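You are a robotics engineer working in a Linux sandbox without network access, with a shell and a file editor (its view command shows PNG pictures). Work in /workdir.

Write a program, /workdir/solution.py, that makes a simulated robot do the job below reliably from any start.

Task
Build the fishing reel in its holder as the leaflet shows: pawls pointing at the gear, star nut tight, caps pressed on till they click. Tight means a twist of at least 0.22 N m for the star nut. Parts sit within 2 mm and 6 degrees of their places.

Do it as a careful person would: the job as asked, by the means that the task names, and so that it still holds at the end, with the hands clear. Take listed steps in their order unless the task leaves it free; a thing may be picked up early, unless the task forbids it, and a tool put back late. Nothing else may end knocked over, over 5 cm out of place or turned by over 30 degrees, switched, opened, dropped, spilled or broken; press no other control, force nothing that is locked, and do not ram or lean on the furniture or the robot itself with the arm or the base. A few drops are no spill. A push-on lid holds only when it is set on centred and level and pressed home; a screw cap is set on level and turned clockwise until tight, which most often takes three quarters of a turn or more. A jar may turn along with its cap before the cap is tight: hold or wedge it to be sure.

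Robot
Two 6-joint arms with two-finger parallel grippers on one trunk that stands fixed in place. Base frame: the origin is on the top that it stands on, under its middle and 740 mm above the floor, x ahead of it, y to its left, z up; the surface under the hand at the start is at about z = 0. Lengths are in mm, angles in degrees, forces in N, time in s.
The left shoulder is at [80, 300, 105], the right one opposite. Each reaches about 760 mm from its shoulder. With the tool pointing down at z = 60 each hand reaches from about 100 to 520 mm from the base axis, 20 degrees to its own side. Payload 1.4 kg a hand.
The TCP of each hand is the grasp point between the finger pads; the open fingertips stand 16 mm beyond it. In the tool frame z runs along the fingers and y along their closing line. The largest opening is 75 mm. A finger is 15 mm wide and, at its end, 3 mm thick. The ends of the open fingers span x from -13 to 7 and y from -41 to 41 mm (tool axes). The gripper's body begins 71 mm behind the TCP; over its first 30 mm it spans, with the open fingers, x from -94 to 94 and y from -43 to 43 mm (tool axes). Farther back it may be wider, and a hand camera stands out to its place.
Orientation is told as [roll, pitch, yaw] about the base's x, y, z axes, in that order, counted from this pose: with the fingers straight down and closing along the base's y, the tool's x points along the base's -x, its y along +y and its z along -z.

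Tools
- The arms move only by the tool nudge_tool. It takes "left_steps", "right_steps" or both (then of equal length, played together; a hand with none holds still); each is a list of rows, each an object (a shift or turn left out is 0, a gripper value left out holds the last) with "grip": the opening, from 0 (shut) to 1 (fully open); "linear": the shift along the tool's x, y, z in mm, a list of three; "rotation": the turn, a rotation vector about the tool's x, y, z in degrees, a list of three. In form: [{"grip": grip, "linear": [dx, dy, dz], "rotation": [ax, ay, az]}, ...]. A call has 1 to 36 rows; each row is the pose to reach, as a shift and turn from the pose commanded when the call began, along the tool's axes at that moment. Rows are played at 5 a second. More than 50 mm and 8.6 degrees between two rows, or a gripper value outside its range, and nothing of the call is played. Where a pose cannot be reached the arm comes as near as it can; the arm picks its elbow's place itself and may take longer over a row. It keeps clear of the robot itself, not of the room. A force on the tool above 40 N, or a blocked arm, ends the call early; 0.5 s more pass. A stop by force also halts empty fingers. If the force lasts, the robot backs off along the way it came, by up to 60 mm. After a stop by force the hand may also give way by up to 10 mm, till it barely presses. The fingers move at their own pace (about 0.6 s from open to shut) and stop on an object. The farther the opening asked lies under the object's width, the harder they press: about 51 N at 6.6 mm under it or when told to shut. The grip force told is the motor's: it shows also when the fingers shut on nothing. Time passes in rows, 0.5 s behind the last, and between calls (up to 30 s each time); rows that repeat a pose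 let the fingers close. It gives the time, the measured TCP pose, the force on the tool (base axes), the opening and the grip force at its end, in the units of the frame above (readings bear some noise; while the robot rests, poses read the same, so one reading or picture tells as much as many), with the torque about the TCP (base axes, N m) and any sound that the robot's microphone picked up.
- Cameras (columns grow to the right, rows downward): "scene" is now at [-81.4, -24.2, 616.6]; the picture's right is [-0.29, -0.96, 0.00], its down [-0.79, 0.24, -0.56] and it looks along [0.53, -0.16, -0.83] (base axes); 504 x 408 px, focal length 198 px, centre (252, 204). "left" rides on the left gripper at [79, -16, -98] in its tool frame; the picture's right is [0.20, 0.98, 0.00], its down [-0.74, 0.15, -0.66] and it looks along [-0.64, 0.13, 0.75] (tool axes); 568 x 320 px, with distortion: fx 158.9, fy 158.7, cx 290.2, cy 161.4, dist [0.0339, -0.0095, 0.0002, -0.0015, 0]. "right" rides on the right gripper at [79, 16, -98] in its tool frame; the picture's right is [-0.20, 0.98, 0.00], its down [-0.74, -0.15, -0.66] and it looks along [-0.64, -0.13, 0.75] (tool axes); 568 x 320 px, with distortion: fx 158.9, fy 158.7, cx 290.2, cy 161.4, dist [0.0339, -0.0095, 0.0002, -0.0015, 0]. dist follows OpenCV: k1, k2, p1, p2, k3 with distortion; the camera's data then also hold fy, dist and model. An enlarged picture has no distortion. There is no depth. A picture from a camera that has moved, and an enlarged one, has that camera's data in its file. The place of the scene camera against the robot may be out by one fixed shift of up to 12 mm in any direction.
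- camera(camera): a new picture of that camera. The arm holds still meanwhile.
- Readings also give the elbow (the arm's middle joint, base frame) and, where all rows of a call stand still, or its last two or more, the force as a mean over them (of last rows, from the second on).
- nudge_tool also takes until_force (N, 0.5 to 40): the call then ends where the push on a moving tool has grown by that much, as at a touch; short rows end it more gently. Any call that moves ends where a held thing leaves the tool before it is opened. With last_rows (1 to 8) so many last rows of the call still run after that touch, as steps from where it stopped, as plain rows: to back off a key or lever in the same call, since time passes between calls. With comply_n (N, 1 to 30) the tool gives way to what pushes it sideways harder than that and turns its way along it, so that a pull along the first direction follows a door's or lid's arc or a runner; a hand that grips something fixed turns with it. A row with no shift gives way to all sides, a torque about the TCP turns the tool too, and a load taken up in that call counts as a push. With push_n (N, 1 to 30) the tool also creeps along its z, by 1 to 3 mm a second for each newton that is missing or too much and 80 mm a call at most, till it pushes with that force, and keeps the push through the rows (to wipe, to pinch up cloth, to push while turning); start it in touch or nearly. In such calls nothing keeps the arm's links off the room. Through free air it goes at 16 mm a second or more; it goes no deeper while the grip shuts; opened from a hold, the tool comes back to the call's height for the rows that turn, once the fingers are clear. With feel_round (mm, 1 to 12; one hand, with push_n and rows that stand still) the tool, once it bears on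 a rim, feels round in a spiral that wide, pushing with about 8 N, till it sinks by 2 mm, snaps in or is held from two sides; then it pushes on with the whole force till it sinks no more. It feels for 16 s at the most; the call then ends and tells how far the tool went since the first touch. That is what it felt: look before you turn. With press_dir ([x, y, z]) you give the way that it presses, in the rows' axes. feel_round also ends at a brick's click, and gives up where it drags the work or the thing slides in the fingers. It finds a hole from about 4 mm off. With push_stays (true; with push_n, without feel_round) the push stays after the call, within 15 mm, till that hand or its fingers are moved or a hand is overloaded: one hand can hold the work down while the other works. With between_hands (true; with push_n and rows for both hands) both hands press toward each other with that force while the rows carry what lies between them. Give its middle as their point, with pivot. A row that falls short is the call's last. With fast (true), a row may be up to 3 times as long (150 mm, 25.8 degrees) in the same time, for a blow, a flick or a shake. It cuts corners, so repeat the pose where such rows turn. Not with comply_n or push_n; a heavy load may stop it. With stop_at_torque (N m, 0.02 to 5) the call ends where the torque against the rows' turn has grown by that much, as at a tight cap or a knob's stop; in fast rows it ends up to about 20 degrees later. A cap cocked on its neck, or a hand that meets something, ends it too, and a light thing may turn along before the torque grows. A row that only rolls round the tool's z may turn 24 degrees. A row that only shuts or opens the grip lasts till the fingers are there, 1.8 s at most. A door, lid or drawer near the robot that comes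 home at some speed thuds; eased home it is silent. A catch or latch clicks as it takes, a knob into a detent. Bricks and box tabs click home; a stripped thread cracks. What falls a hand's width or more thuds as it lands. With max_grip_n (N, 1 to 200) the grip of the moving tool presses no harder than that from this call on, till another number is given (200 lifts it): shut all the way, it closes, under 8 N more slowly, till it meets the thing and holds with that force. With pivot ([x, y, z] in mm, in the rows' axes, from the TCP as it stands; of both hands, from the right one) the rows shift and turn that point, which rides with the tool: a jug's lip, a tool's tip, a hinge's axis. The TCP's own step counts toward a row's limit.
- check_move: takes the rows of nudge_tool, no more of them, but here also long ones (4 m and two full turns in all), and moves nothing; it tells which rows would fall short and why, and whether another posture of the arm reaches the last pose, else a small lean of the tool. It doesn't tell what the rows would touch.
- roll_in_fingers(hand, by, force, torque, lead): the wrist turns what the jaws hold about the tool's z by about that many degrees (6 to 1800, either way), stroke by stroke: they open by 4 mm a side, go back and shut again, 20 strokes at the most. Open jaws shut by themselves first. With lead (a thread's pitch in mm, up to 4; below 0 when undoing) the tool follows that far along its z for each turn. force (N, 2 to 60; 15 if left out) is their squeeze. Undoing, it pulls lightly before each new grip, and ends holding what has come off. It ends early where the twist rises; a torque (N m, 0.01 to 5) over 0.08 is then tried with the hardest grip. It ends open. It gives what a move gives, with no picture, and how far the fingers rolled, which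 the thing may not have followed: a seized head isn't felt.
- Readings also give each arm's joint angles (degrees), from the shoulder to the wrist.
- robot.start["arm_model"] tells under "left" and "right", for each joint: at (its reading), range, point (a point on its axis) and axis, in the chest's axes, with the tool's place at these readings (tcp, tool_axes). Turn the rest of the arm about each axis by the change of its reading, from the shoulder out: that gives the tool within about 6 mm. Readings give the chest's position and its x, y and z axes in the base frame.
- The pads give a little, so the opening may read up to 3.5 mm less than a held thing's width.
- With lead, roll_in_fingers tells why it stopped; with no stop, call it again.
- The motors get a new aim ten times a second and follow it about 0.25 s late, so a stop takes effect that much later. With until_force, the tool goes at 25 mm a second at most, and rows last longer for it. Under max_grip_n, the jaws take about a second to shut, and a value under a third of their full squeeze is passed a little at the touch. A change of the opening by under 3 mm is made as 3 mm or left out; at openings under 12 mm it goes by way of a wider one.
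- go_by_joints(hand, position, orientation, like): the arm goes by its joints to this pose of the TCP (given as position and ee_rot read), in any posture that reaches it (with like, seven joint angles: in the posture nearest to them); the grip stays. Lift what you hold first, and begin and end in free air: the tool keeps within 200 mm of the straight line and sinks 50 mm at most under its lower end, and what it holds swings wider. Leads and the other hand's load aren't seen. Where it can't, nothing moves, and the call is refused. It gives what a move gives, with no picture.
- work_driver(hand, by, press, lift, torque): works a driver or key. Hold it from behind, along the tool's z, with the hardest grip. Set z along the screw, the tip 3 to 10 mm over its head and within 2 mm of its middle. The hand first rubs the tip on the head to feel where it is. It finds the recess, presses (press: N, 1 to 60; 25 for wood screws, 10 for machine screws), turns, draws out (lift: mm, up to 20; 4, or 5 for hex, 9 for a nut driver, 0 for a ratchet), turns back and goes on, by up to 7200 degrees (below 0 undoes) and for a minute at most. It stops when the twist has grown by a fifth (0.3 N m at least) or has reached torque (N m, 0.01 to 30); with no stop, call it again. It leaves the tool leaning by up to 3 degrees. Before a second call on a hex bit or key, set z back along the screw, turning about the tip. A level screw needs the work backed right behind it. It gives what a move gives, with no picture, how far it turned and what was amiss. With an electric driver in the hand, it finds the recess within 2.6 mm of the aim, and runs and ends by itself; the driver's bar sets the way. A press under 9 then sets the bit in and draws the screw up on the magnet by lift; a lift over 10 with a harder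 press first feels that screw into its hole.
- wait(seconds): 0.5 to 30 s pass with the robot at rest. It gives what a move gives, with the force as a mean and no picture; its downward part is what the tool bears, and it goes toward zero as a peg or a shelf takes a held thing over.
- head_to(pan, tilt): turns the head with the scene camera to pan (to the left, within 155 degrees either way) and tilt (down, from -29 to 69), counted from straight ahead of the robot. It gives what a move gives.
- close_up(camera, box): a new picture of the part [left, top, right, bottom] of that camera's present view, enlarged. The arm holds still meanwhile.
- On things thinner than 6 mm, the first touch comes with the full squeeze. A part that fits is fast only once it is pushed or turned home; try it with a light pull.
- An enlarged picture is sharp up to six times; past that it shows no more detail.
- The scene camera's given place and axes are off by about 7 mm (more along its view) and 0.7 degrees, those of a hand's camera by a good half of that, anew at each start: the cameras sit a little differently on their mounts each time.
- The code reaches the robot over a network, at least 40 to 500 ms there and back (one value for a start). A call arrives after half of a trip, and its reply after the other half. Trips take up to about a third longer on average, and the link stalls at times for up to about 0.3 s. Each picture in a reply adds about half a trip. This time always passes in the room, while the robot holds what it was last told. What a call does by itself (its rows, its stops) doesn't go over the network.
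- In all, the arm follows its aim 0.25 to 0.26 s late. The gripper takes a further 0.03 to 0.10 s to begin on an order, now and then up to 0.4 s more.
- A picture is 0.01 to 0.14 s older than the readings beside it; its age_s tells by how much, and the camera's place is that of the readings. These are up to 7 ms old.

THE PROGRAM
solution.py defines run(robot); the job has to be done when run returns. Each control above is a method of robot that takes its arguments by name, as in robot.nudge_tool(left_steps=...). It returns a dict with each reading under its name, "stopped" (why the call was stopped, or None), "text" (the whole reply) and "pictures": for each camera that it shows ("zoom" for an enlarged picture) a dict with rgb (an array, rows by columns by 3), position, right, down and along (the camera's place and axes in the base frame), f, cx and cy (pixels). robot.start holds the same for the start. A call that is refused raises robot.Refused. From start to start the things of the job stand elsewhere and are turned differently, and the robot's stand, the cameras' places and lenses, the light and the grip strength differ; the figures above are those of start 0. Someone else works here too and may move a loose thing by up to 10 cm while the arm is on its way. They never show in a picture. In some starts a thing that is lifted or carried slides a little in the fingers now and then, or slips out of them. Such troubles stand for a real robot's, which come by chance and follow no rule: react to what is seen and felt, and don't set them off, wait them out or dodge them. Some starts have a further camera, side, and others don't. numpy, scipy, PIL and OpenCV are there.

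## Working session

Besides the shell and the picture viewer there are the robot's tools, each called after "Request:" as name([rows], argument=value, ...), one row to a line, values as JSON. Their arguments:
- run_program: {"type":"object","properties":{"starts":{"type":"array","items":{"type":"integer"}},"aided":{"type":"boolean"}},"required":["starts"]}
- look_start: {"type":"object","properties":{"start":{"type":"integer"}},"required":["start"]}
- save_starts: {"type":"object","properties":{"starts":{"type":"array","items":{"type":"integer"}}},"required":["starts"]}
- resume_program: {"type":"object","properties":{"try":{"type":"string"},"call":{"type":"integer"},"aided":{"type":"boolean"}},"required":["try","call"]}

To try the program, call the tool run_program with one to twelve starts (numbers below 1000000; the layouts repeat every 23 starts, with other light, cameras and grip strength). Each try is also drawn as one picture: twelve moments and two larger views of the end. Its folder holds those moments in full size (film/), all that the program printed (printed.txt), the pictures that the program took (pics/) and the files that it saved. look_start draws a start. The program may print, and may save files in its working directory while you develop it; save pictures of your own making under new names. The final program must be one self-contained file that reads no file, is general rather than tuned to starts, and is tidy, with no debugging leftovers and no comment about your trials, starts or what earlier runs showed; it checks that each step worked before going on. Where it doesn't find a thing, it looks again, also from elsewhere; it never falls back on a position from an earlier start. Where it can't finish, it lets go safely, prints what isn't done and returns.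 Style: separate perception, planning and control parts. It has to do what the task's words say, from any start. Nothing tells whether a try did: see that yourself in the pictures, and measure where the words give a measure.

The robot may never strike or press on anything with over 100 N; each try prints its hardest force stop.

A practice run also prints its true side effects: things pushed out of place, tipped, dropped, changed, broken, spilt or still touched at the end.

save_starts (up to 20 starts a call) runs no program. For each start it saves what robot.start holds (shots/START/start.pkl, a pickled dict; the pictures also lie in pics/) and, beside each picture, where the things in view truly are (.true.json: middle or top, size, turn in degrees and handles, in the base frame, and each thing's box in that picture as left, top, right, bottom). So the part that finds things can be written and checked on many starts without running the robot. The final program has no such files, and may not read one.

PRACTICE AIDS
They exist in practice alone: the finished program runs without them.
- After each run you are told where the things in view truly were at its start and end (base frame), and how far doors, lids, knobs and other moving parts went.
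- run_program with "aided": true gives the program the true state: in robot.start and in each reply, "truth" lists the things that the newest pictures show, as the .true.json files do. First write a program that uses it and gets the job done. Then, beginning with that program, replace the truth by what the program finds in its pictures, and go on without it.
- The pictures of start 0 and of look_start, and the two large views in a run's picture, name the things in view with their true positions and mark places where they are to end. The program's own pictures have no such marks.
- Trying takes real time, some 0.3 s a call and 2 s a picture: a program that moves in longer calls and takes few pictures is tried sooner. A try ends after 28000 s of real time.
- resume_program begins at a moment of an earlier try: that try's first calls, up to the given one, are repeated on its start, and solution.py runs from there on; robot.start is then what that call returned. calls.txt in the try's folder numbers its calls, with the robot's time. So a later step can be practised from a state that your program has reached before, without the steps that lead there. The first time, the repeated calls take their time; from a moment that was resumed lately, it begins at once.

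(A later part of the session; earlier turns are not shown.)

```bash
cd /workdir && cat src/25_parts.py src/55_planning.py
```

```text
# ======================================================================================================
# The things of the job, and the hand
# ======================================================================================================

SPINDLE_TOP = 98.0
PAWL_PIN, PAWL_PIN_TOP = 35.0, 16.7
GUARD_PINS, GUARD_PIN_TOP = -68.2, 19.7
HANDLE_PIN, HANDLE_PIN_TOP = 41.2, 57.0
HOLDER_TOP = 18.0
REST_TOP = 15.0
FINGERTIP = 16.0
LEAFLET_TOP = 57.0


def pin(radius, chamfer, z0, z1, at):
    return Lathe([(radius, z0), (radius, z1 - chamfer), (radius - chamfer, z1)],
                 rings=[(radius - chamfer, z1, 1.5), (radius, z1 - chamfer, 0.4)], at=at, weight=1.8)


def bush(radius, height, bevel, bore, mouth, foot=1.0, printed=()):
    """A plain ring with a bevelled rim and a countersunk bore; foot tells how well its lower edge shows."""
    wall = [(radius, 0), (radius, height - bevel), (radius - bevel, height)]
    hole = [(bore, 0), (bore, height - mouth + bore), (mouth, height)]
    rings = [(radius, 0, foot)] + [(r, z, 1.0) for r, z in wall[1:] + hole[1:]] + [(r, height, 1.5) for r in printed]
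    return Shape([Lathe(wall, hole, rings)])


def guide_block(axes, inner, outer, sides, top_inner):
    def level(start, z):
        return [axes @ [r, w, z] for r, w in ((start, sides[0]), (outer, sides[0]), (outer, sides[1]), (start, sides[1]))]
    return [Block(level(inner, HOLDER_TOP), level(inner, 24), show="sides bottom"),
            Block(level(inner, 24), level(top_inner, 30), show="top sides")]


def holder_shape():
    solids = [Block.box(-80, 80, -85, 95, 0, HOLDER_TOP)]
    solids += [Block.box(80 * s, 100 * s, -7, 17, 0, 4, weight=0.3) for s in (-1, 1)]
    for direction in (35, 145, 215, 325):
        solids += guide_block(rot_z(direction), 61.3, 72, (-8, 8), 65)
    for sign in (-1, 1):
        solids += guide_block(np.diag([sign, 1, 1]), 8.7, 20, (65.5, 76.2), 12)
    return Shape(solids)


def plate_shape():
    dish = Lathe([(60, 0), (60, 15.2)], [(56.65, 5.5), (56.65, 15.2)],
                 [(60, 0, 1), (60, 15.2, 1), (56.65, 15.2, 0.6), (56.65, 5.5, 0.3)])
    spindle = Lathe([(6, 5.5), (6, 72.7), (5, 72.7), (5, 97), (4, SPINDLE_TOP)], weight=1.5,
                    rings=[(9.05, 6.8, 1), (5, 72.7, 0.7), (5, 97, 0.5), (4, SPINDLE_TOP, 1.5)])
    pins = [pin(3.0, 1.0, 5.5, PAWL_PIN_TOP, (s * PAWL_PIN, 0)) for s in (-1, 1)]
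    pins += [pin(3.45, 1.35, 4.6, GUARD_PIN_TOP, (s * 18, GUARD_PINS)) for s in (-1, 1)]
    lug, stem = Block.box(-25.7, 25.7, -76.9, -54, 0, 4.6), Block.box(-7, 7, 58, 81, 0, 12.2)
    return Shape([dish, spindle, lug, stem, Bar(-34, 34, 81, 84.6, 0, 15, 1.6, 0.7)] + pins)


def spool_shape():
    body = Lathe([(54, 0), (54, 3), (46, 3), (46, 20.5), (54, 20.5), (54, 23.65), (17.9, 23.65), (17.9, 36)],
                 [(6.4, 0), (6.4, 27.7), (12.5, 27.7), (12.5, 34.8), (13.7, 36)],
                 [(54, 0, 1), (54, 23.65, 1), (17.9, 23.65, 0.5), (17.6, 36, 1.5), (13.7, 36, 1.5),
                  (12.5, 27.7, 0.7), (6.4, 27.7, 1)])
    pins = [pin(3.95, 1.3, 23.65, HANDLE_PIN_TOP, (s * HANDLE_PIN, 0)) for s in (-1, 1)]
    dots = [Lathe([], at=38.24 * heading(a), rings=[(4.85, 23.65, 0.7)]) for a in (45, 90, 135, 225, 270, 315)]
    return Shape([body] + pins + dots)


def guard_shape():
    legs = [Lathe([(7, 0), (7, 15.6), (4.45, 15.6), (4.45, 32.4)], rings=[(7, 0, 0.5), (7, 15.6, 1)], at=(s * 18, 0))
            for s in (-1, 1)]
    return Shape([Bar(-22.8, 22.8, -5.9, 5.9, 32.3, 41, 1.65, 1.5)] + legs)


def pawl_shape():
    def teardrop(radius, z):
        start = math.degrees(math.acos(radius / 15.2))
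        return [(15.2, 0, z)] + [radius * heading(a) + z * UP for a in np.linspace(start, 360 - start, 15)]
    return Shape([Block(teardrop(7.4, 0), teardrop(7.4, 9), show="top"), Lines(teardrop(7.6, 0), True, 0.4),
                  Lathe([], rings=[(3.87, 9, 1), (3.3, 8.4, 0.6)])])


def gear_shape():
    teeth = np.array([(16.2 if k % 2 else 18.5) * heading(11.25 * k) for k in range(32)])
    return Shape([Lines(teeth + 8.3 * UP, True), Lines(teeth, True, 0.6),
                  Lathe([(16.2, 0), (16.2, 8.3)], [(6.2, 0), (6.2, 8.3)], weight=0),
                  Lathe([(10, 8.3), (10, 9)], [(6.2, 8.3), (6.5, 9)], [(6.5, 9, 1.5), (6.15, 8.5, 1), (10, 9, 0.2)])])


def nut_shape():
    arm = np.array([(9, -4.4, 0), (20.3, -2.35, 0), (22, 0, 0), (20.3, 2.35, 0), (9, 4.4, 0)])
    hub = Lathe([(10.7, 0), (10.7, 11)], [(5.5, 0), (5.5, 11)], [(5.5, 11, 2), (10.7, 11, 0.4), (10.7, 0, 0.5)])
    return Shape([hub] + [Block.prism((arm @ rot_z(60 * k).T)[:, :2], 1.5, 10.5, show="top bottom") for k in range(6)])


def washer_shape(z=0.0):
    rings = [(17, z + 3, 1), (17, z, 0.5), (6.6, z + 3, 1.5), (6.6, z, 0.7)]
    return Shape([Lathe([(17, z), (17, z + 3)], [(6.6, z), (6.6, z + 3)], rings)])


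def cap_shape(radius):
    return Shape([Lathe([(radius, 0), (radius, 13)], rings=[(radius, 0, 1)], rounded=radius / 2)])


def rest_shape():
    return Shape([Block.box(-30, 30, -25, 25, 0, 5), Block.box(-6.8, 6.8, -25, 25, 5, REST_TOP)])


def finger_solids(gap):
    """Both fingers in the tool's frame: wedges with a flat side toward the camera."""
    levels = [(FINGERTIP, -6.2, 6.4, 2.5), (-12.2, -26.2, 7.2, 7.05), (-25, -38, 7.35, 12.3), (-37, -58, 7.5, 17.2),
              (-50, -94, 7.7, 22.5), (-58, -94, 7.8, 25.5)]
    solids = []
    for sign in (-1, 1):
        rings = [[(x, sign * (gap / 2 + y), z) for x, y in ((far, 0), (near, 0), (near, thick), (far, thick))]
                 for z, far, near, thick in levels]
        solids += [Block(a, b, weight=0) for a, b in zip(rings, rings[1:])]
        solids += [Lines([ring[2] for ring in rings[4::-1]] + [rings[0][1]] + [ring[0] for ring in rings[:3]])]
    return solids


@functools.lru_cache(maxsize=64)
def hand_shape(gap):
    half = max(45.0, gap / 2 + 26)
    return Shape(finger_solids(gap) + [Block.box(-95, 9, -half, half, -104, -57, weight=0)])


@functools.lru_cache(maxsize=2)
def camera_shape(sign):
    lens = (84, -17 * sign, -103)
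    return Shape([Capsule((-10, 0, -114), lens, 8), Capsule(lens, lens, 21), Capsule((-44, 0, -110), (-44, 0, -140), 30)])


def feet_shape():
    """The mast's foot and the plates that the arms stand on."""
    solids = [Lathe([(50, 0), (50, 40), (44, 40), (44, 58), (31, 58), (31, 105)], rings=[(50, 0, 1)])]
    for side in (-300, 300):
        solids += [Block.box(25, 95, side - 100, side + 100, 0, 0.5, show="top")]
        solids += [Lathe([], at=(x, side + y), rings=[(3, 0, 1.5)]) for x in (40, 80) for y in (-90, -50, 50, 90)]
    return Shape(solids)


def leaflet_shape():
    board = [[(-210, y - 2, z), (210, y - 2, z), (210, y, z), (-210, y, z)] for y, z in ((-94.5, 0), (LEAFLET_TOP, 265))]
    stand = [[(-210, y0, z), (210, y0, z), (210, y1, z), (-210, y1, z)] for y0, y1, z in ((-94, 96, 0), (2, 4, 170))]
    rim = [board[0][0], board[0][1], board[1][1], board[1][0]]
    return Shape([Block(*board, weight=0), Block(*stand, weight=0), Lines(np.array(rim) - [0, 0.2, 0], True)])


FEET = feet_shape()
MAST = Shape([Capsule((0, 0, 105), (-160, 0, 560), 20)] + [Capsule((60, y, 30), (60, y, 105), 42) for y in (-300, 300)])
HEAD = Shape([Capsule((-125, -50, 600), (-125, 50, 600), 55)])


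class Kind:
    """A kind of thing. It looks the same after a turn by its period (0: it is round)."""

    def __init__(self, name, shape, paint, period=0.0, count=1, weight=0.0):
        self.name, self.shape, self.paint = name, shape, paint
        self.period, self.count, self.weight = period, count, weight

    def yaws(self, step):
        return np.arange(0, self.period, self.period / math.ceil(self.period / step)) if self.period else [0.0]


LEAFLET = Kind("leaflet", leaflet_shape(), "paper", 360)
HOLDER = Kind("holder", holder_shape(), "wood", 360)
PLATE = Kind("back plate", plate_shape(), "black", 360, weight=3.0)
PAWL = Kind("pawl", pawl_shape(), "steel", 360, 2)
GEAR = Kind("gear", gear_shape(), "brass", 22.5)
BEARING = Kind("bearing", bush(12, 8, 0.6, 6.5, 7.5, 0.4, (8.1, 10.33)), "sealed", count=2)
SPOOL = Kind("spool", spool_shape(), "red", 180, weight=1.5)
REST = Kind("washer rest", rest_shape(), "wood", 180)
WASHER = Kind("cork washer", washer_shape(), "wood")
REST_WITH_WASHER = Kind("cork washer on its rest", Shape(REST.shape.solids + washer_shape(REST_TOP).solids), "wood", 180)
PRESSURE_PLATE = Kind("pressure plate", bush(17, 8, 0.5, 6.35, 7.35, 0.4), "steel")
SLEEVE = Kind("sleeve", bush(10, 12, 0.45, 6.4, 7.4), "black")
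NUT = Kind("star nut", nut_shape(), "brass", 60)
SPINDLE_CAP = Kind("spindle cap", cap_shape(9.5), "red")
HANDLE = Kind("handle", bush(9, 25, 0.4, 4.35, 5.65), "ivory", count=2)
HANDLE_CAP = Kind("handle cap", cap_shape(8), "blue", count=2)
GUARD = Kind("line guard", guard_shape(), "steel", 180)
LARGE_KINDS = {HOLDER: 85, PLATE: 60, SPOOL: 54}
SMALL_KINDS = (PAWL, GEAR, BEARING, REST_WITH_WASHER, PRESSURE_PLATE, SLEEVE, NUT, SPINDLE_CAP, HANDLE, HANDLE_CAP, GUARD)

# ======================================================================================================
# Planning: how each part is held, where it goes, and how the arm gets there
# ======================================================================================================

LEANS = (10, 17, 3, 24, 31, -8, 38, 44)
LONG_LEANS = LEANS + (50,)
ALL_WAYS = tuple(range(0, 360, 15))


class Hold:
    """A way to hold a kind: the hand's directions in the part's frame, the part's width between the fingers,
    the height of the fingertips' lowest corner on it, and the height of what they can touch first, if anything."""

    def __init__(self, ways, width, height=0.0, floor=0.0, force=200.0):
        self.ways, self.width, self.height, self.floor, self.force = ways, width, height, floor, force

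    def tool(self, way, lean):
        """The tool's pose in the part's frame."""
        axes = tool_axes(way, lean)
        tips = 0.06 * lean * heading(way) + (self.height + 6.4 * abs(math.sin(math.radians(lean)))) * UP
        return Pose(tips - FINGERTIP * axes[:, 2], axes)


HOLDS = {
    PLATE: [Hold(ALL_WAYS, 12, 45, None)],
    PAWL: [Hold(tuple(half + k for half in (0, 180) for k in (-24, -12, 0, 12, 24)), 14.8)],
    GEAR: [Hold(tuple(11.25 + 22.5 * k for k in range(16)), 36.3)],
    BEARING: [Hold(ALL_WAYS, 24, 0.8)],
    SPOOL: [Hold(ALL_WAYS, 35.8, 23.65, 23.65)],
    WASHER: [Hold(ALL_WAYS, 34, -2.0, None, 12.0)],
    PRESSURE_PLATE: [Hold(ALL_WAYS, 34)],
    SLEEVE: [Hold(ALL_WAYS, 20)],
    NUT: [Hold(tuple(range(30, 360, 60)), 44, 1.5)],
    SPINDLE_CAP: [Hold(ALL_WAYS, 19, 1.5)],
    HANDLE: [Hold(ALL_WAYS, 18, 9, None)],
    HANDLE_CAP: [Hold(ALL_WAYS, 16, 1.5)],
    GUARD: [Hold((0, 180), 11.8, 28, None), Hold((90, 270), 45.6, 30, None)],
}
PRESSING_GAPS = {PLATE: 0, PAWL: 10, GEAR: 17, BEARING: 16, SPOOL: 28, WASHER: 20, PRESSURE_PLATE: 20, SLEEVE: 15.5,
                 SPINDLE_CAP: 0, HANDLE: 11.5, HANDLE_CAP: 0, GUARD: 0}


class Seat:
    """A part's place on another thing. The part goes straight down onto it from the entry height,
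    and may be let go up to the drop above it. A firm seat is a push fit."""

    def __init__(self, kind, base, x, y, z, entry, yaw=0.0, drop=0.0, firm=False):
        self.kind, self.base, self.pose = kind, base, Pose.upright(x, y, z, yaw)
        self.rise, self.drop, self.firm = entry - z, drop, firm


SEATS = [
    Seat(PLATE, HOLDER, 0, 0, HOLDER_TOP, 30),
    Seat(PAWL, PLATE, PAWL_PIN, 0, 5.5, PAWL_PIN_TOP, 180, drop=5),
    Seat(PAWL, PLATE, -PAWL_PIN, 0, 5.5, PAWL_PIN_TOP, drop=5),
    Seat(GEAR, PLATE, 0, 0, 6.8, SPINDLE_TOP, drop=24),
    Seat(BEARING, PLATE, 0, 0, 15.8, SPINDLE_TOP, firm=True),
    Seat(SPOOL, PLATE, 0, 0, 17.0, SPINDLE_TOP),
    Seat(BEARING, PLATE, 0, 0, 44.7, SPINDLE_TOP, drop=12, firm=True),
    Seat(WASHER, PLATE, 0, 0, 52.0, SPINDLE_TOP, drop=5),
    Seat(PRESSURE_PLATE, PLATE, 0, 0, 55.0, SPINDLE_TOP, drop=3),
    Seat(SLEEVE, PLATE, 0, 0, 63.0, SPINDLE_TOP, drop=3),
    Seat(NUT, PLATE, 0, 0, 75.0, SPINDLE_TOP),
    Seat(SPINDLE_CAP, PLATE, 0, 0, 88.0, SPINDLE_TOP, firm=True),
    Seat(HANDLE, SPOOL, HANDLE_PIN, 0, 23.65, HANDLE_PIN_TOP, drop=3),
    Seat(HANDLE, SPOOL, -HANDLE_PIN, 0, 23.65, HANDLE_PIN_TOP, drop=3),
    Seat(HANDLE_CAP, SPOOL, HANDLE_PIN, 0, 49.0, HANDLE_PIN_TOP, firm=True),
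    Seat(HANDLE_CAP, SPOOL, -HANDLE_PIN, 0, 49.0, HANDLE_PIN_TOP, firm=True),
    Seat(GUARD, PLATE, 0, GUARD_PINS, 4.6, GUARD_PIN_TOP),
]


class Grasp:
    """A hold with one direction and lean: the part's pose in the tool's frame, and the room on each side of it."""

    def __init__(self, hold, way, lean, spare=6.0):
        self.hold, self.way, self.lean, self.spare = hold, way, lean, spare
        self.part = hold.tool(way, lean).inverse()

    @property
    def opening(self):
        return self.hold.width + 2 * self.spare


class Room:
    """The free room for one arm, among the things of the scene, the robot's trunk and its other arm."""

    def __init__(self, scene, posture, other):
        self.posture = posture
        shapes = [thing.placed for thing in scene.things if thing.state != HELD] + other.blockers()
        trunk = np.concatenate([FEET.solids[0].cloud(6.0)[k] for k in range(0, 20)] + MAST.solids[0].cloud(0))
        self.points = np.concatenate([pose(shape.cloud) for shape, pose in shapes] + [scene.clutter, trunk])
        self.tree = cKDTree(self.points)

    def around_hand(self, tool, gap, above=-FAR, load=None):
        """The distance from the hand, and from its load, to the nearest point above some height."""
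        points = self.points[self.tree.query_ball_point(tool((-10, 0, -45)), 150)]
        points = points[points[:, 2] > above]
        least = tool(camera_shape(self.posture.linkage.sign).corners)[:, 2].min()
        least = min(least, tool(hand_shape(round(gap)).pieces[-1])[:, 2].min())
        if len(points):
            local = tool.inverse()(points)
            shapes = [(hand_shape(round(gap)), local), (camera_shape(self.posture.linkage.sign), local)]
            shapes += [(load[0], load[1].inverse()(local))] if load else []
            least = min([least] + [shape.distances(inner).min() for shape, inner in shapes])
        return float(least)

    def around_arm(self, joints):
        rods = self.posture.linkage.links(joints + self.posture.errors[:6])
        least = min(min(rod.a[2], rod.b[2]) - rod.radius for rod in rods)
        for rod in rods:
            near = self.tree.query_ball_point((rod.a + rod.b) / 2, norm(rod.b - rod.a) / 2 + rod.radius + 20)
            least = min([least] + ([rod.distances(self.points[near]).min()] if near else []))
        body = [Capsule(self.posture.linkage.base * [1, 1, 0], self.posture.linkage.base, 45), rods[0]]
        tool = self.posture.tool_at(joints)
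        hand = tool(np.concatenate([camera_shape(self.posture.linkage.sign).corners, hand_shape(30).corners]))
        return float(min([least] + [rod.distances(hand).min() for rod in body]))

    def around(self, joints, gap, load=None):
        tool = self.posture.tool_at(joints)
        lowest = min(lowest_point(hand_shape(round(gap)), tool)[2], lowest_point(load[0], tool @ load[1])[2] if load else FAR)
        return min(self.around_hand(tool, gap, load=load), self.around_arm(joints), lowest)

    def effort(self, tool, least_room=3.0):
        """How awkward a pose is for the arm; infinite where it can't be taken."""
        joints, room = self.posture.nearest_joints(tool)
        if room < least_room:
            return math.inf
        return max(0.0, 10 - room) / 4 + abs(joints[4]) / 40 + (joints[5] / 100) ** 2

    def tightness(self, tool, gap, wanted, least):
        """How cramped it is for a hand that comes straight down to a pose; infinite where it doesn't fit."""
        room = self.around_hand(tool, gap, lowest_point(hand_shape(round(gap)), tool)[2] + wanted / 2)
        if room < least or self.around_arm(self.posture.nearest_joints(tool)[0]) < 3:
            return math.inf
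        return 3 * max(0.0, wanted - room) / wanted

    def route(self, goal, gap, load=None):
        """Joint angles to pass on the way to a goal, as low as is safe, or None if no way is free."""
        start, linkage = self.posture.read, self.posture.linkage
        ends = [(self.posture.tool_at(joints), self.around(joints, gap, load)) for joints in (start, goal)]

        def lifted(tool, height, reach=FAR):
            inward = max(0.0, linkage.reach_to(tool.p) - reach) * heading(linkage.direction_to(tool.p))
            return self.posture.nearest_joints(tool.raised(max(0.0, height - tool.p[2])).shifted(-inward))[0]

        def spare_room(path, bar):
            worst = FAR
            for a, b in zip(path, path[1:]):
                steps = 1 + int(norm(linkage.tool(a).p - linkage.tool(b).p) / 20 + np.abs(b - a).max() / 8)
                for joints in np.linspace(a, b, steps + 1)[1:]:
                    place = self.posture.tool_at(joints).p
                    needed = min([16.0] + [room - 2 + 0.3 * norm(place - tool.p) for tool, room in ends])
                    worst = min(worst, self.around(joints, gap, load) - needed)
                    if worst < bar:
                        return worst
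            return worst

        best, most = None, -9.0
        (here, _), (there, _) = ends
        for height, reaches in itertools.product((0, 70, 100, 135, 170, 210, 260), ((), (0,), (1,), (0, 1))):
            path = [start, lifted(here, height)] + [lifted((here, there)[end], height, 220) for end in reaches]
            path += [lifted(there, height), goal]
            room = spare_room(path, most)
            if room > most:
                best, most = [b for a, b in zip(path, path[1:]) if np.abs(b - a).max() > 0.01], room
            if most >= 0:
                break
        return best


def lowest_point(shape, pose):
    corners = pose(shape.corners)
    return corners[corners[:, 2].argmin()]


def grasps_of(room, thing, leans):
    """The grasps that an arm can take on a thing as it stands, each with its cost, the best first."""
    found = []
    for hold in HOLDS[thing.kind]:
        for way, lean in itertools.product(hold.ways, leans):
            tool = thing.pose @ hold.tool(way, lean)
            cost = abs(lean - 10) / 12 + room.effort(tool) + 0.3 * room.effort(tool.raised(15), 1.0)
            if cost < math.inf and thing.kind.shape.distances(hold.tool(way, lean)(fingertips(hold.width + 2))).min() > -0.5:
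                found.append((cost, Grasp(hold, way, lean)))
    return sorted(found, key=lambda item: item[0])


def fingertips(gap):
    return np.concatenate([piece for piece in hand_shape(round(gap)).pieces[:-1]])


def crowding(room, thing, grasp):
    """How cramped a grasp is. The fingers open less wide where that helps."""
    options = []
    for spare in (6.0, 3.5):
        cost = room.tightness(thing.pose @ grasp.part.inverse(), grasp.hold.width + 2 * spare, min(spare, 5.0), 1.5)
        options.append((cost + (6 - spare) / 2, spare))
        if cost == 0:
            break
    cost, grasp.spare = min(options)
    return cost


class Setting:
    """How a held part is set down: its pose there, and how far above that the hand has to let go."""

    def __init__(self, turn, short, cost):
        self.turn, self.short, self.cost = turn, short, cost


def settings_of(room, kind, grasp, place, rise, drop, known=None, turns=None):
    """The best way to set a held part straight down on a place from some height, or None."""
    known = {} if known is None else known
    period = kind.period or 15
    options = []
    for turn in np.arange(0, 360, period) if turns is None else turns:
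        key = (round(grasp.way + turn) % 360, grasp.lean, grasp.hold)
        if key not in known:
            tool = place @ Pose(R=rot_z(turn)) @ grasp.part.inverse()
            known[key] = (0.0, 0.5 * room.effort(tool) + room.effort(tool.raised(rise + 8)))
            if known[key][1] < math.inf:
                shorts = np.linspace(0, drop, 1 + min(int(drop / 2), 5))
                costs = [short / 10 + max(room.tightness(tool.raised(short), grasp.hold.width + wider, 5.0, 1.5)
                                          for wider in (0, 7)) for short in shorts]
                known[key] = (shorts[np.argmin(costs)], known[key][1] + min(costs))
        options.append(Setting(turn, *known[key]))
    best = min(options, key=lambda setting: setting.cost)
    return best if best.cost < math.inf else None


def plan_move(room, thing, place, rise, drop, leans=LEANS, turns=None):
    """The best grasp that lets an arm take a thing and set it on a place: cost and grasp, or None."""
    best, known = None, {}
    for cost, grasp in grasps_of(room, thing, leans):
        if best and cost + 0.5 > best[0]:
            break
        setting = settings_of(room, thing.kind, grasp, place, rise, drop, known, turns)
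        if setting and (best is None or cost + setting.cost < best[0]):
            cost += setting.cost + crowding(room, thing, grasp)
            if cost < (best[0] if best else math.inf):
                best = (cost, grasp)
    return best


def plan_press(room, kind, place, rise):
    """The tool's pose with its fingertips on top of a part in its place, or None."""
    height, options = min(kind.shape.height, 36.0) if kind is SPOOL else kind.shape.height, []
    for way, lean in itertools.product(ALL_WAYS, LEANS):
        tool = place @ Hold((), 0, height).tool(way, lean).shifted(0.17 * np.sign(lean) * min(abs(lean), 24) * heading(way))
        options.append((abs(lean - 3) / 12 + room.effort(tool) + room.effort(tool.raised(rise)), tool))
    for cost, tool in sorted(options, key=lambda option: option[0]):
        if cost < math.inf and room.tightness(tool, PRESSING_GAPS[kind] + 3, 5.0, 1.5) < math.inf:
            return tool
    return None


def viewpoint(room, point, distance, gap=50.0):
    """Joint angles from which the hand's camera looks down on a point from about some distance, or None."""
    linkage = room.posture.linkage
    options = []
    for turn, lean, (back, height) in itertools.product((0, -25, 25, -50, 50, -80, 80), (5, 20, 35, 50),
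                                                        ((35, 75), (55, 110), (85, 145), (130, 150), (190, 170), (260, 200))):
        direction = linkage.direction_to(point) + turn
        tool = Pose(point - back * heading(direction) + height * UP, tool_axes(direction, lean))
        options.append((room.effort(tool) + lean / 25 + abs(math.hypot(back, height) - distance) / 30, tool))
    for cost, tool in sorted(options, key=lambda option: option[0]):
        joints = room.posture.nearest_joints(tool)[0]
        if cost < math.inf and room.around(joints, gap) > 22:
            return joints
    return None


def with_twins(kind, turns):
    """Some turns of a kind, with all those after which it looks the same."""
    return [turn + twin for turn in turns for twin in np.arange(0, 360, kind.period or 15)]


def free_spots(scene, thing, linkages, goal):
    """Places on the bare table with room around them, the handiest for both arms and for a goal first."""
    taken = ~ndimage.binary_closing(scene.bare, iterations=2) | scene.unknown
    for shape, pose in [(FEET, Pose())] + [other.placed for other in scene.things if other.state != HELD]:
        taken |= (shape.distances(pose.inverse()(CELLS.reshape(-1, 3))) < 6).reshape(taken.shape)
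    room = CELL * ndimage.distance_transform_edt(~taken) - thing.kind.shape.radius
    reaches = [np.linalg.norm((CELLS - linkage.base)[..., :2], axis=2) for linkage in linkages]
    awkward = [np.maximum(np.abs(reach - 320) - 90, 0) for reach in reaches]
    users = {int(np.argmin([linkage.reach_to(point) for linkage in linkages])) for point in (thing.pose.p, goal)}
    cost = sum(awkward[user] for user in users) + 3 * np.maximum(55 - room, 0) + 0.1 * np.linalg.norm(CELLS - goal, axis=2)
    cost[room < 8] = math.inf
    spots = []
    while len(spots) < 12 and cost.min() < 400:
        spots.append(CELLS.reshape(-1, 3)[cost.argmin()])
        cost[np.linalg.norm(CELLS - spots[-1], axis=2) < 45] = math.inf
    return spots
```

```bash
cd /workdir && cat src/60_control.py
```

```text
# ======================================================================================================
# Control: moving an arm
# ======================================================================================================

FULL_OPENING = 75.0
USUAL_TRAIL = np.array([0.2, 0.62, 0.38, 0.3, 0.43, 0.22])
MOST_SAG = np.array([0.15, 1.0, 1.0, 1.0, 0.4, 0.3])
JOINT_STIFFNESS = np.array([80.0, 80.0, 80.0, 10.0, 10.0, 10.0])


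class Trouble(Exception):
    """A step went wrong, and has to be begun again."""


class Arm:
    """Moves one arm. Friction makes each joint trail its aim, so the aim is put ahead by what was seen of that."""

    def __init__(self, robot, side):
        self.robot, self.side = robot, side
        self.posture = Posture(side, robot.start)
        self.linkage = self.posture.linkage
        self.eye = HandEye(robot, self.posture)
        self.aim = self.posture.read.copy()
        self.trail = USUAL_TRAIL * [[-1], [1]]
        self.aim_known = True
        self.push = 0.0
        self.reply = robot.start
        self.load = self.grasp = None

    @property
    def tool(self):
        return self.posture.tool

    @property
    def gap(self):
        return self.posture.gap

    def note(self, reply):
        self.reply = reply
        self.posture.note(reply)
        if self.load:
            self.load.pose = self.tool @ self.grasp.part

    def play(self, aims, opening=None, **options):
        """Plays rows of joint aims; tells whether all were played."""
        aims = np.clip(aims, LOWEST_JOINTS + 0.3, HIGHEST_JOINTS - 0.3)
        aims[:, 2] = np.maximum(aims[:, 2], FOREARM_BEND + 1)
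        for first in range(0, len(aims), 36):
            back = self.linkage.tool(self.aim).inverse()
            steps = [back @ self.linkage.tool(aim) for aim in aims[first:first + 36]]
            rows = [{"linear": step.p.tolist(), "rotation": rotation_vector(step.R).tolist()} for step in steps]
            if opening is not None:
                rows[0]["grip"] = float(np.clip(opening / FULL_OPENING, 0, 1))
            self.note(self.robot.nudge_tool(**{self.side + "_steps": rows}, **options))
            self.aim = aims[first:first + 36][-1]
            if self.reply["stopped"] or "out of reach" in self.reply["text"] or "would meet" in self.reply["text"]:
                self.aim, self.aim_known, self.push = self.posture.read.copy(), False, 0.0
                return False
        return True

    def follow(self, path, opening=None, free=False, push=0.0, **options):
        """Goes through joint readings, pushing down with some force by the end.

        After a slow move through free air, it notes how far each joint trails.
        """
        middle, half = self.trail.mean(0), (self.trail[1] - self.trail[0]) / 2
        lead, last, aims = np.clip((self.ahead - middle) / half, -1, 1), self.posture.read, []
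        for joints, force in zip(path, np.linspace(self.push, push, len(path) + 1)[1:]):
            lead, last = np.clip(lead + (joints - last) / 0.06, -1, 1), joints
            aims.append(joints + middle + lead * half + self.bend(joints, force))
        self.push = push
        done = self.play(self.in_steps(aims + aims[-1:]), opening, **options)
        if done and free and not push:
            surprise = np.clip(self.ahead - middle - lead * half, -0.3, 0.3) * (np.abs(lead) > 0.99)
            middle = np.clip(middle + 0.25 * surprise, -MOST_SAG, MOST_SAG)
            half = np.clip(half + 0.2 * surprise * lead, 0.4 * USUAL_TRAIL, 2.5 * USUAL_TRAIL)
            self.trail = middle + half * [[-1], [1]]
        return done

    @property
    def ahead(self):
        """How far the aim is ahead of the joints, apart from what the load and the push need."""
        return self.aim - self.posture.read - self.bend(self.posture.read, self.push)

    def bend(self, joints, push):
        """How far the aim has to be ahead of the joints for the hand to bear its load and push down with a force."""
        force = (self.load.kind.weight if self.load else 0.0) - push
        levers = np.degrees(self.linkage.twist(joints, self.linkage.tool(joints)((0, 0, 12)))[2]) / 1000
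        return np.degrees(levers * force / JOINT_STIFFNESS)

    def in_steps(self, aims):
        """Puts in rows where two aims lie too far apart."""
        rows = [self.aim]
        for aim in aims:
            a, b = self.linkage.tool(rows[-1]), self.linkage.tool(aim)
            rows += list(np.linspace(rows[-1], aim, 2 + int(max(norm(a.p - b.p) / 44, a.turn_to(b) / 7.8)))[1:])
        return np.array(rows[1:])

    def travel(self, stations, opening=None, pace=40.0):
        """Goes by the joints from station to station, slowing down at each."""
        self.find_aim()
        path, last = [], self.posture.read
        for station in stations:
            poses = [self.linkage.tool(joints) for joints in np.linspace(last, station, 7)]
            rows = sum(max(norm(a.p - b.p) / pace, a.turn_to(b) / 7.0) for a, b in zip(poses, poses[1:]))
            if rows > 0.02:
                share = np.linspace(0, 1, 2 + math.ceil(1.25 * rows))[1:]
                share = share - np.sin(2 * math.pi * share) / (8 * math.pi)
                path += [last + part * (station - last) for part in share]
            last = station
        if not self.follow(path or [last], opening):
            raise Trouble("the arm was stopped on its way")

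    def slide(self, tool, pace=8.0, opening=None, free=True, push=0.0):
        """Takes the tool straight to a pose, by so many mm a row."""
        start = self.tool
        count = max(1, math.ceil(max(norm(tool.p - start.p) / pace, start.turn_to(tool) / 5)))
        shares_of_way = list(np.linspace(0, 1, count + 1)[1:-1]) + [1 - 0.3 / count] * (count > 1) + [1.0]
        return self.follow([self.posture.nearest_joints(start.toward(tool, share))[0] for share in shares_of_way],
                           opening, free and pace <= 10, push)

    def settle(self, tool, point=(0, 0, FINGERTIP), within=0.45, tries=4):
        """Goes to a pose again and again, till a point of the tool lies right above or at its place."""
        for _ in range(tries):
            miss = tool(point) - self.tool(point)
            if norm(miss[:2]) < within and abs(miss[2]) < max(within, 1.2) and self.tool.turn_to(tool) < max(within, 0.8):
                return
            self.slide(tool)

    def lower(self, tool, step=9.0):
        """Sinks to a pose by short steps; tells whether nothing held the hand or its load up."""
        for _ in range(30):
            height = max(self.tool.p[2] - tool.p[2] - step, 0.0)
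            self.slide(tool.raised(height), 5.0, free=False)
            if self.tool.p[2] - tool.p[2] - height > (3.5 if height == 0 else 0.6 * step):
                return False
            if height == 0:
                return True
        return False

    def touch_down(self, tool, beyond=8.0):
        """Sinks through a pose till the hand or its load is held up; tells whether it was."""
        for depth in np.arange(2.5, beyond + 0.1, 2.0):
            self.slide(tool.raised(-depth), 4.0, free=False)
            if self.tool.p[2] - (tool.p[2] - depth) > 1.7:
                return True
        return False

    def press(self, tool, firmest, beyond=3.0):
        """Goes down the line through a pose, pushing the harder the less it sinks, till it sinks no more."""
        push = 0.0
        for _ in range(40):
            before = self.tool.p[2]
            self.slide(tool.raised(before - 6 - tool.p[2]), 3.0, free=False, push=push)
            sunk = before - self.tool.p[2]
            if sunk < 0.4 and push >= firmest or self.tool.p[2] < tool.p[2] - beyond:
                return
            push = min(push + max(5 - sunk, 0.0), firmest)

    def relax(self):
        """Aims the joints at where they are."""
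        self.push = 0.0
        self.play(self.in_steps(list(np.linspace(self.aim, self.posture.read + self.trail.mean(0), 3)[1:])))

    def open(self, opening):
        self.play(np.array([self.aim] * 2), opening)

    def close(self, force):
        self.play(np.array([self.aim] * 3), 0.0, max_grip_n=force)

    def find_aim(self):
        """After a stop the aim is not known exactly; an absolute move to where the hand is sets it anew."""
        if not self.aim_known:
            aim = self.linkage.tool(self.aim)
            axes = aim.R @ TOOL_DOWN
            angles = [bearing_of((axes[2, 2], axes[2, 1])), -math.degrees(math.asin(axes[2, 0])), bearing_of(axes[:, 0])]
            try:
                self.note(self.robot.go_by_joints(hand=self.side, position=aim.p.tolist(), orientation=angles,
                                                  like=list(self.reply[self.side + "_joint angles"])))
                self.aim_known = True
            except self.robot.Refused:
                pass
```

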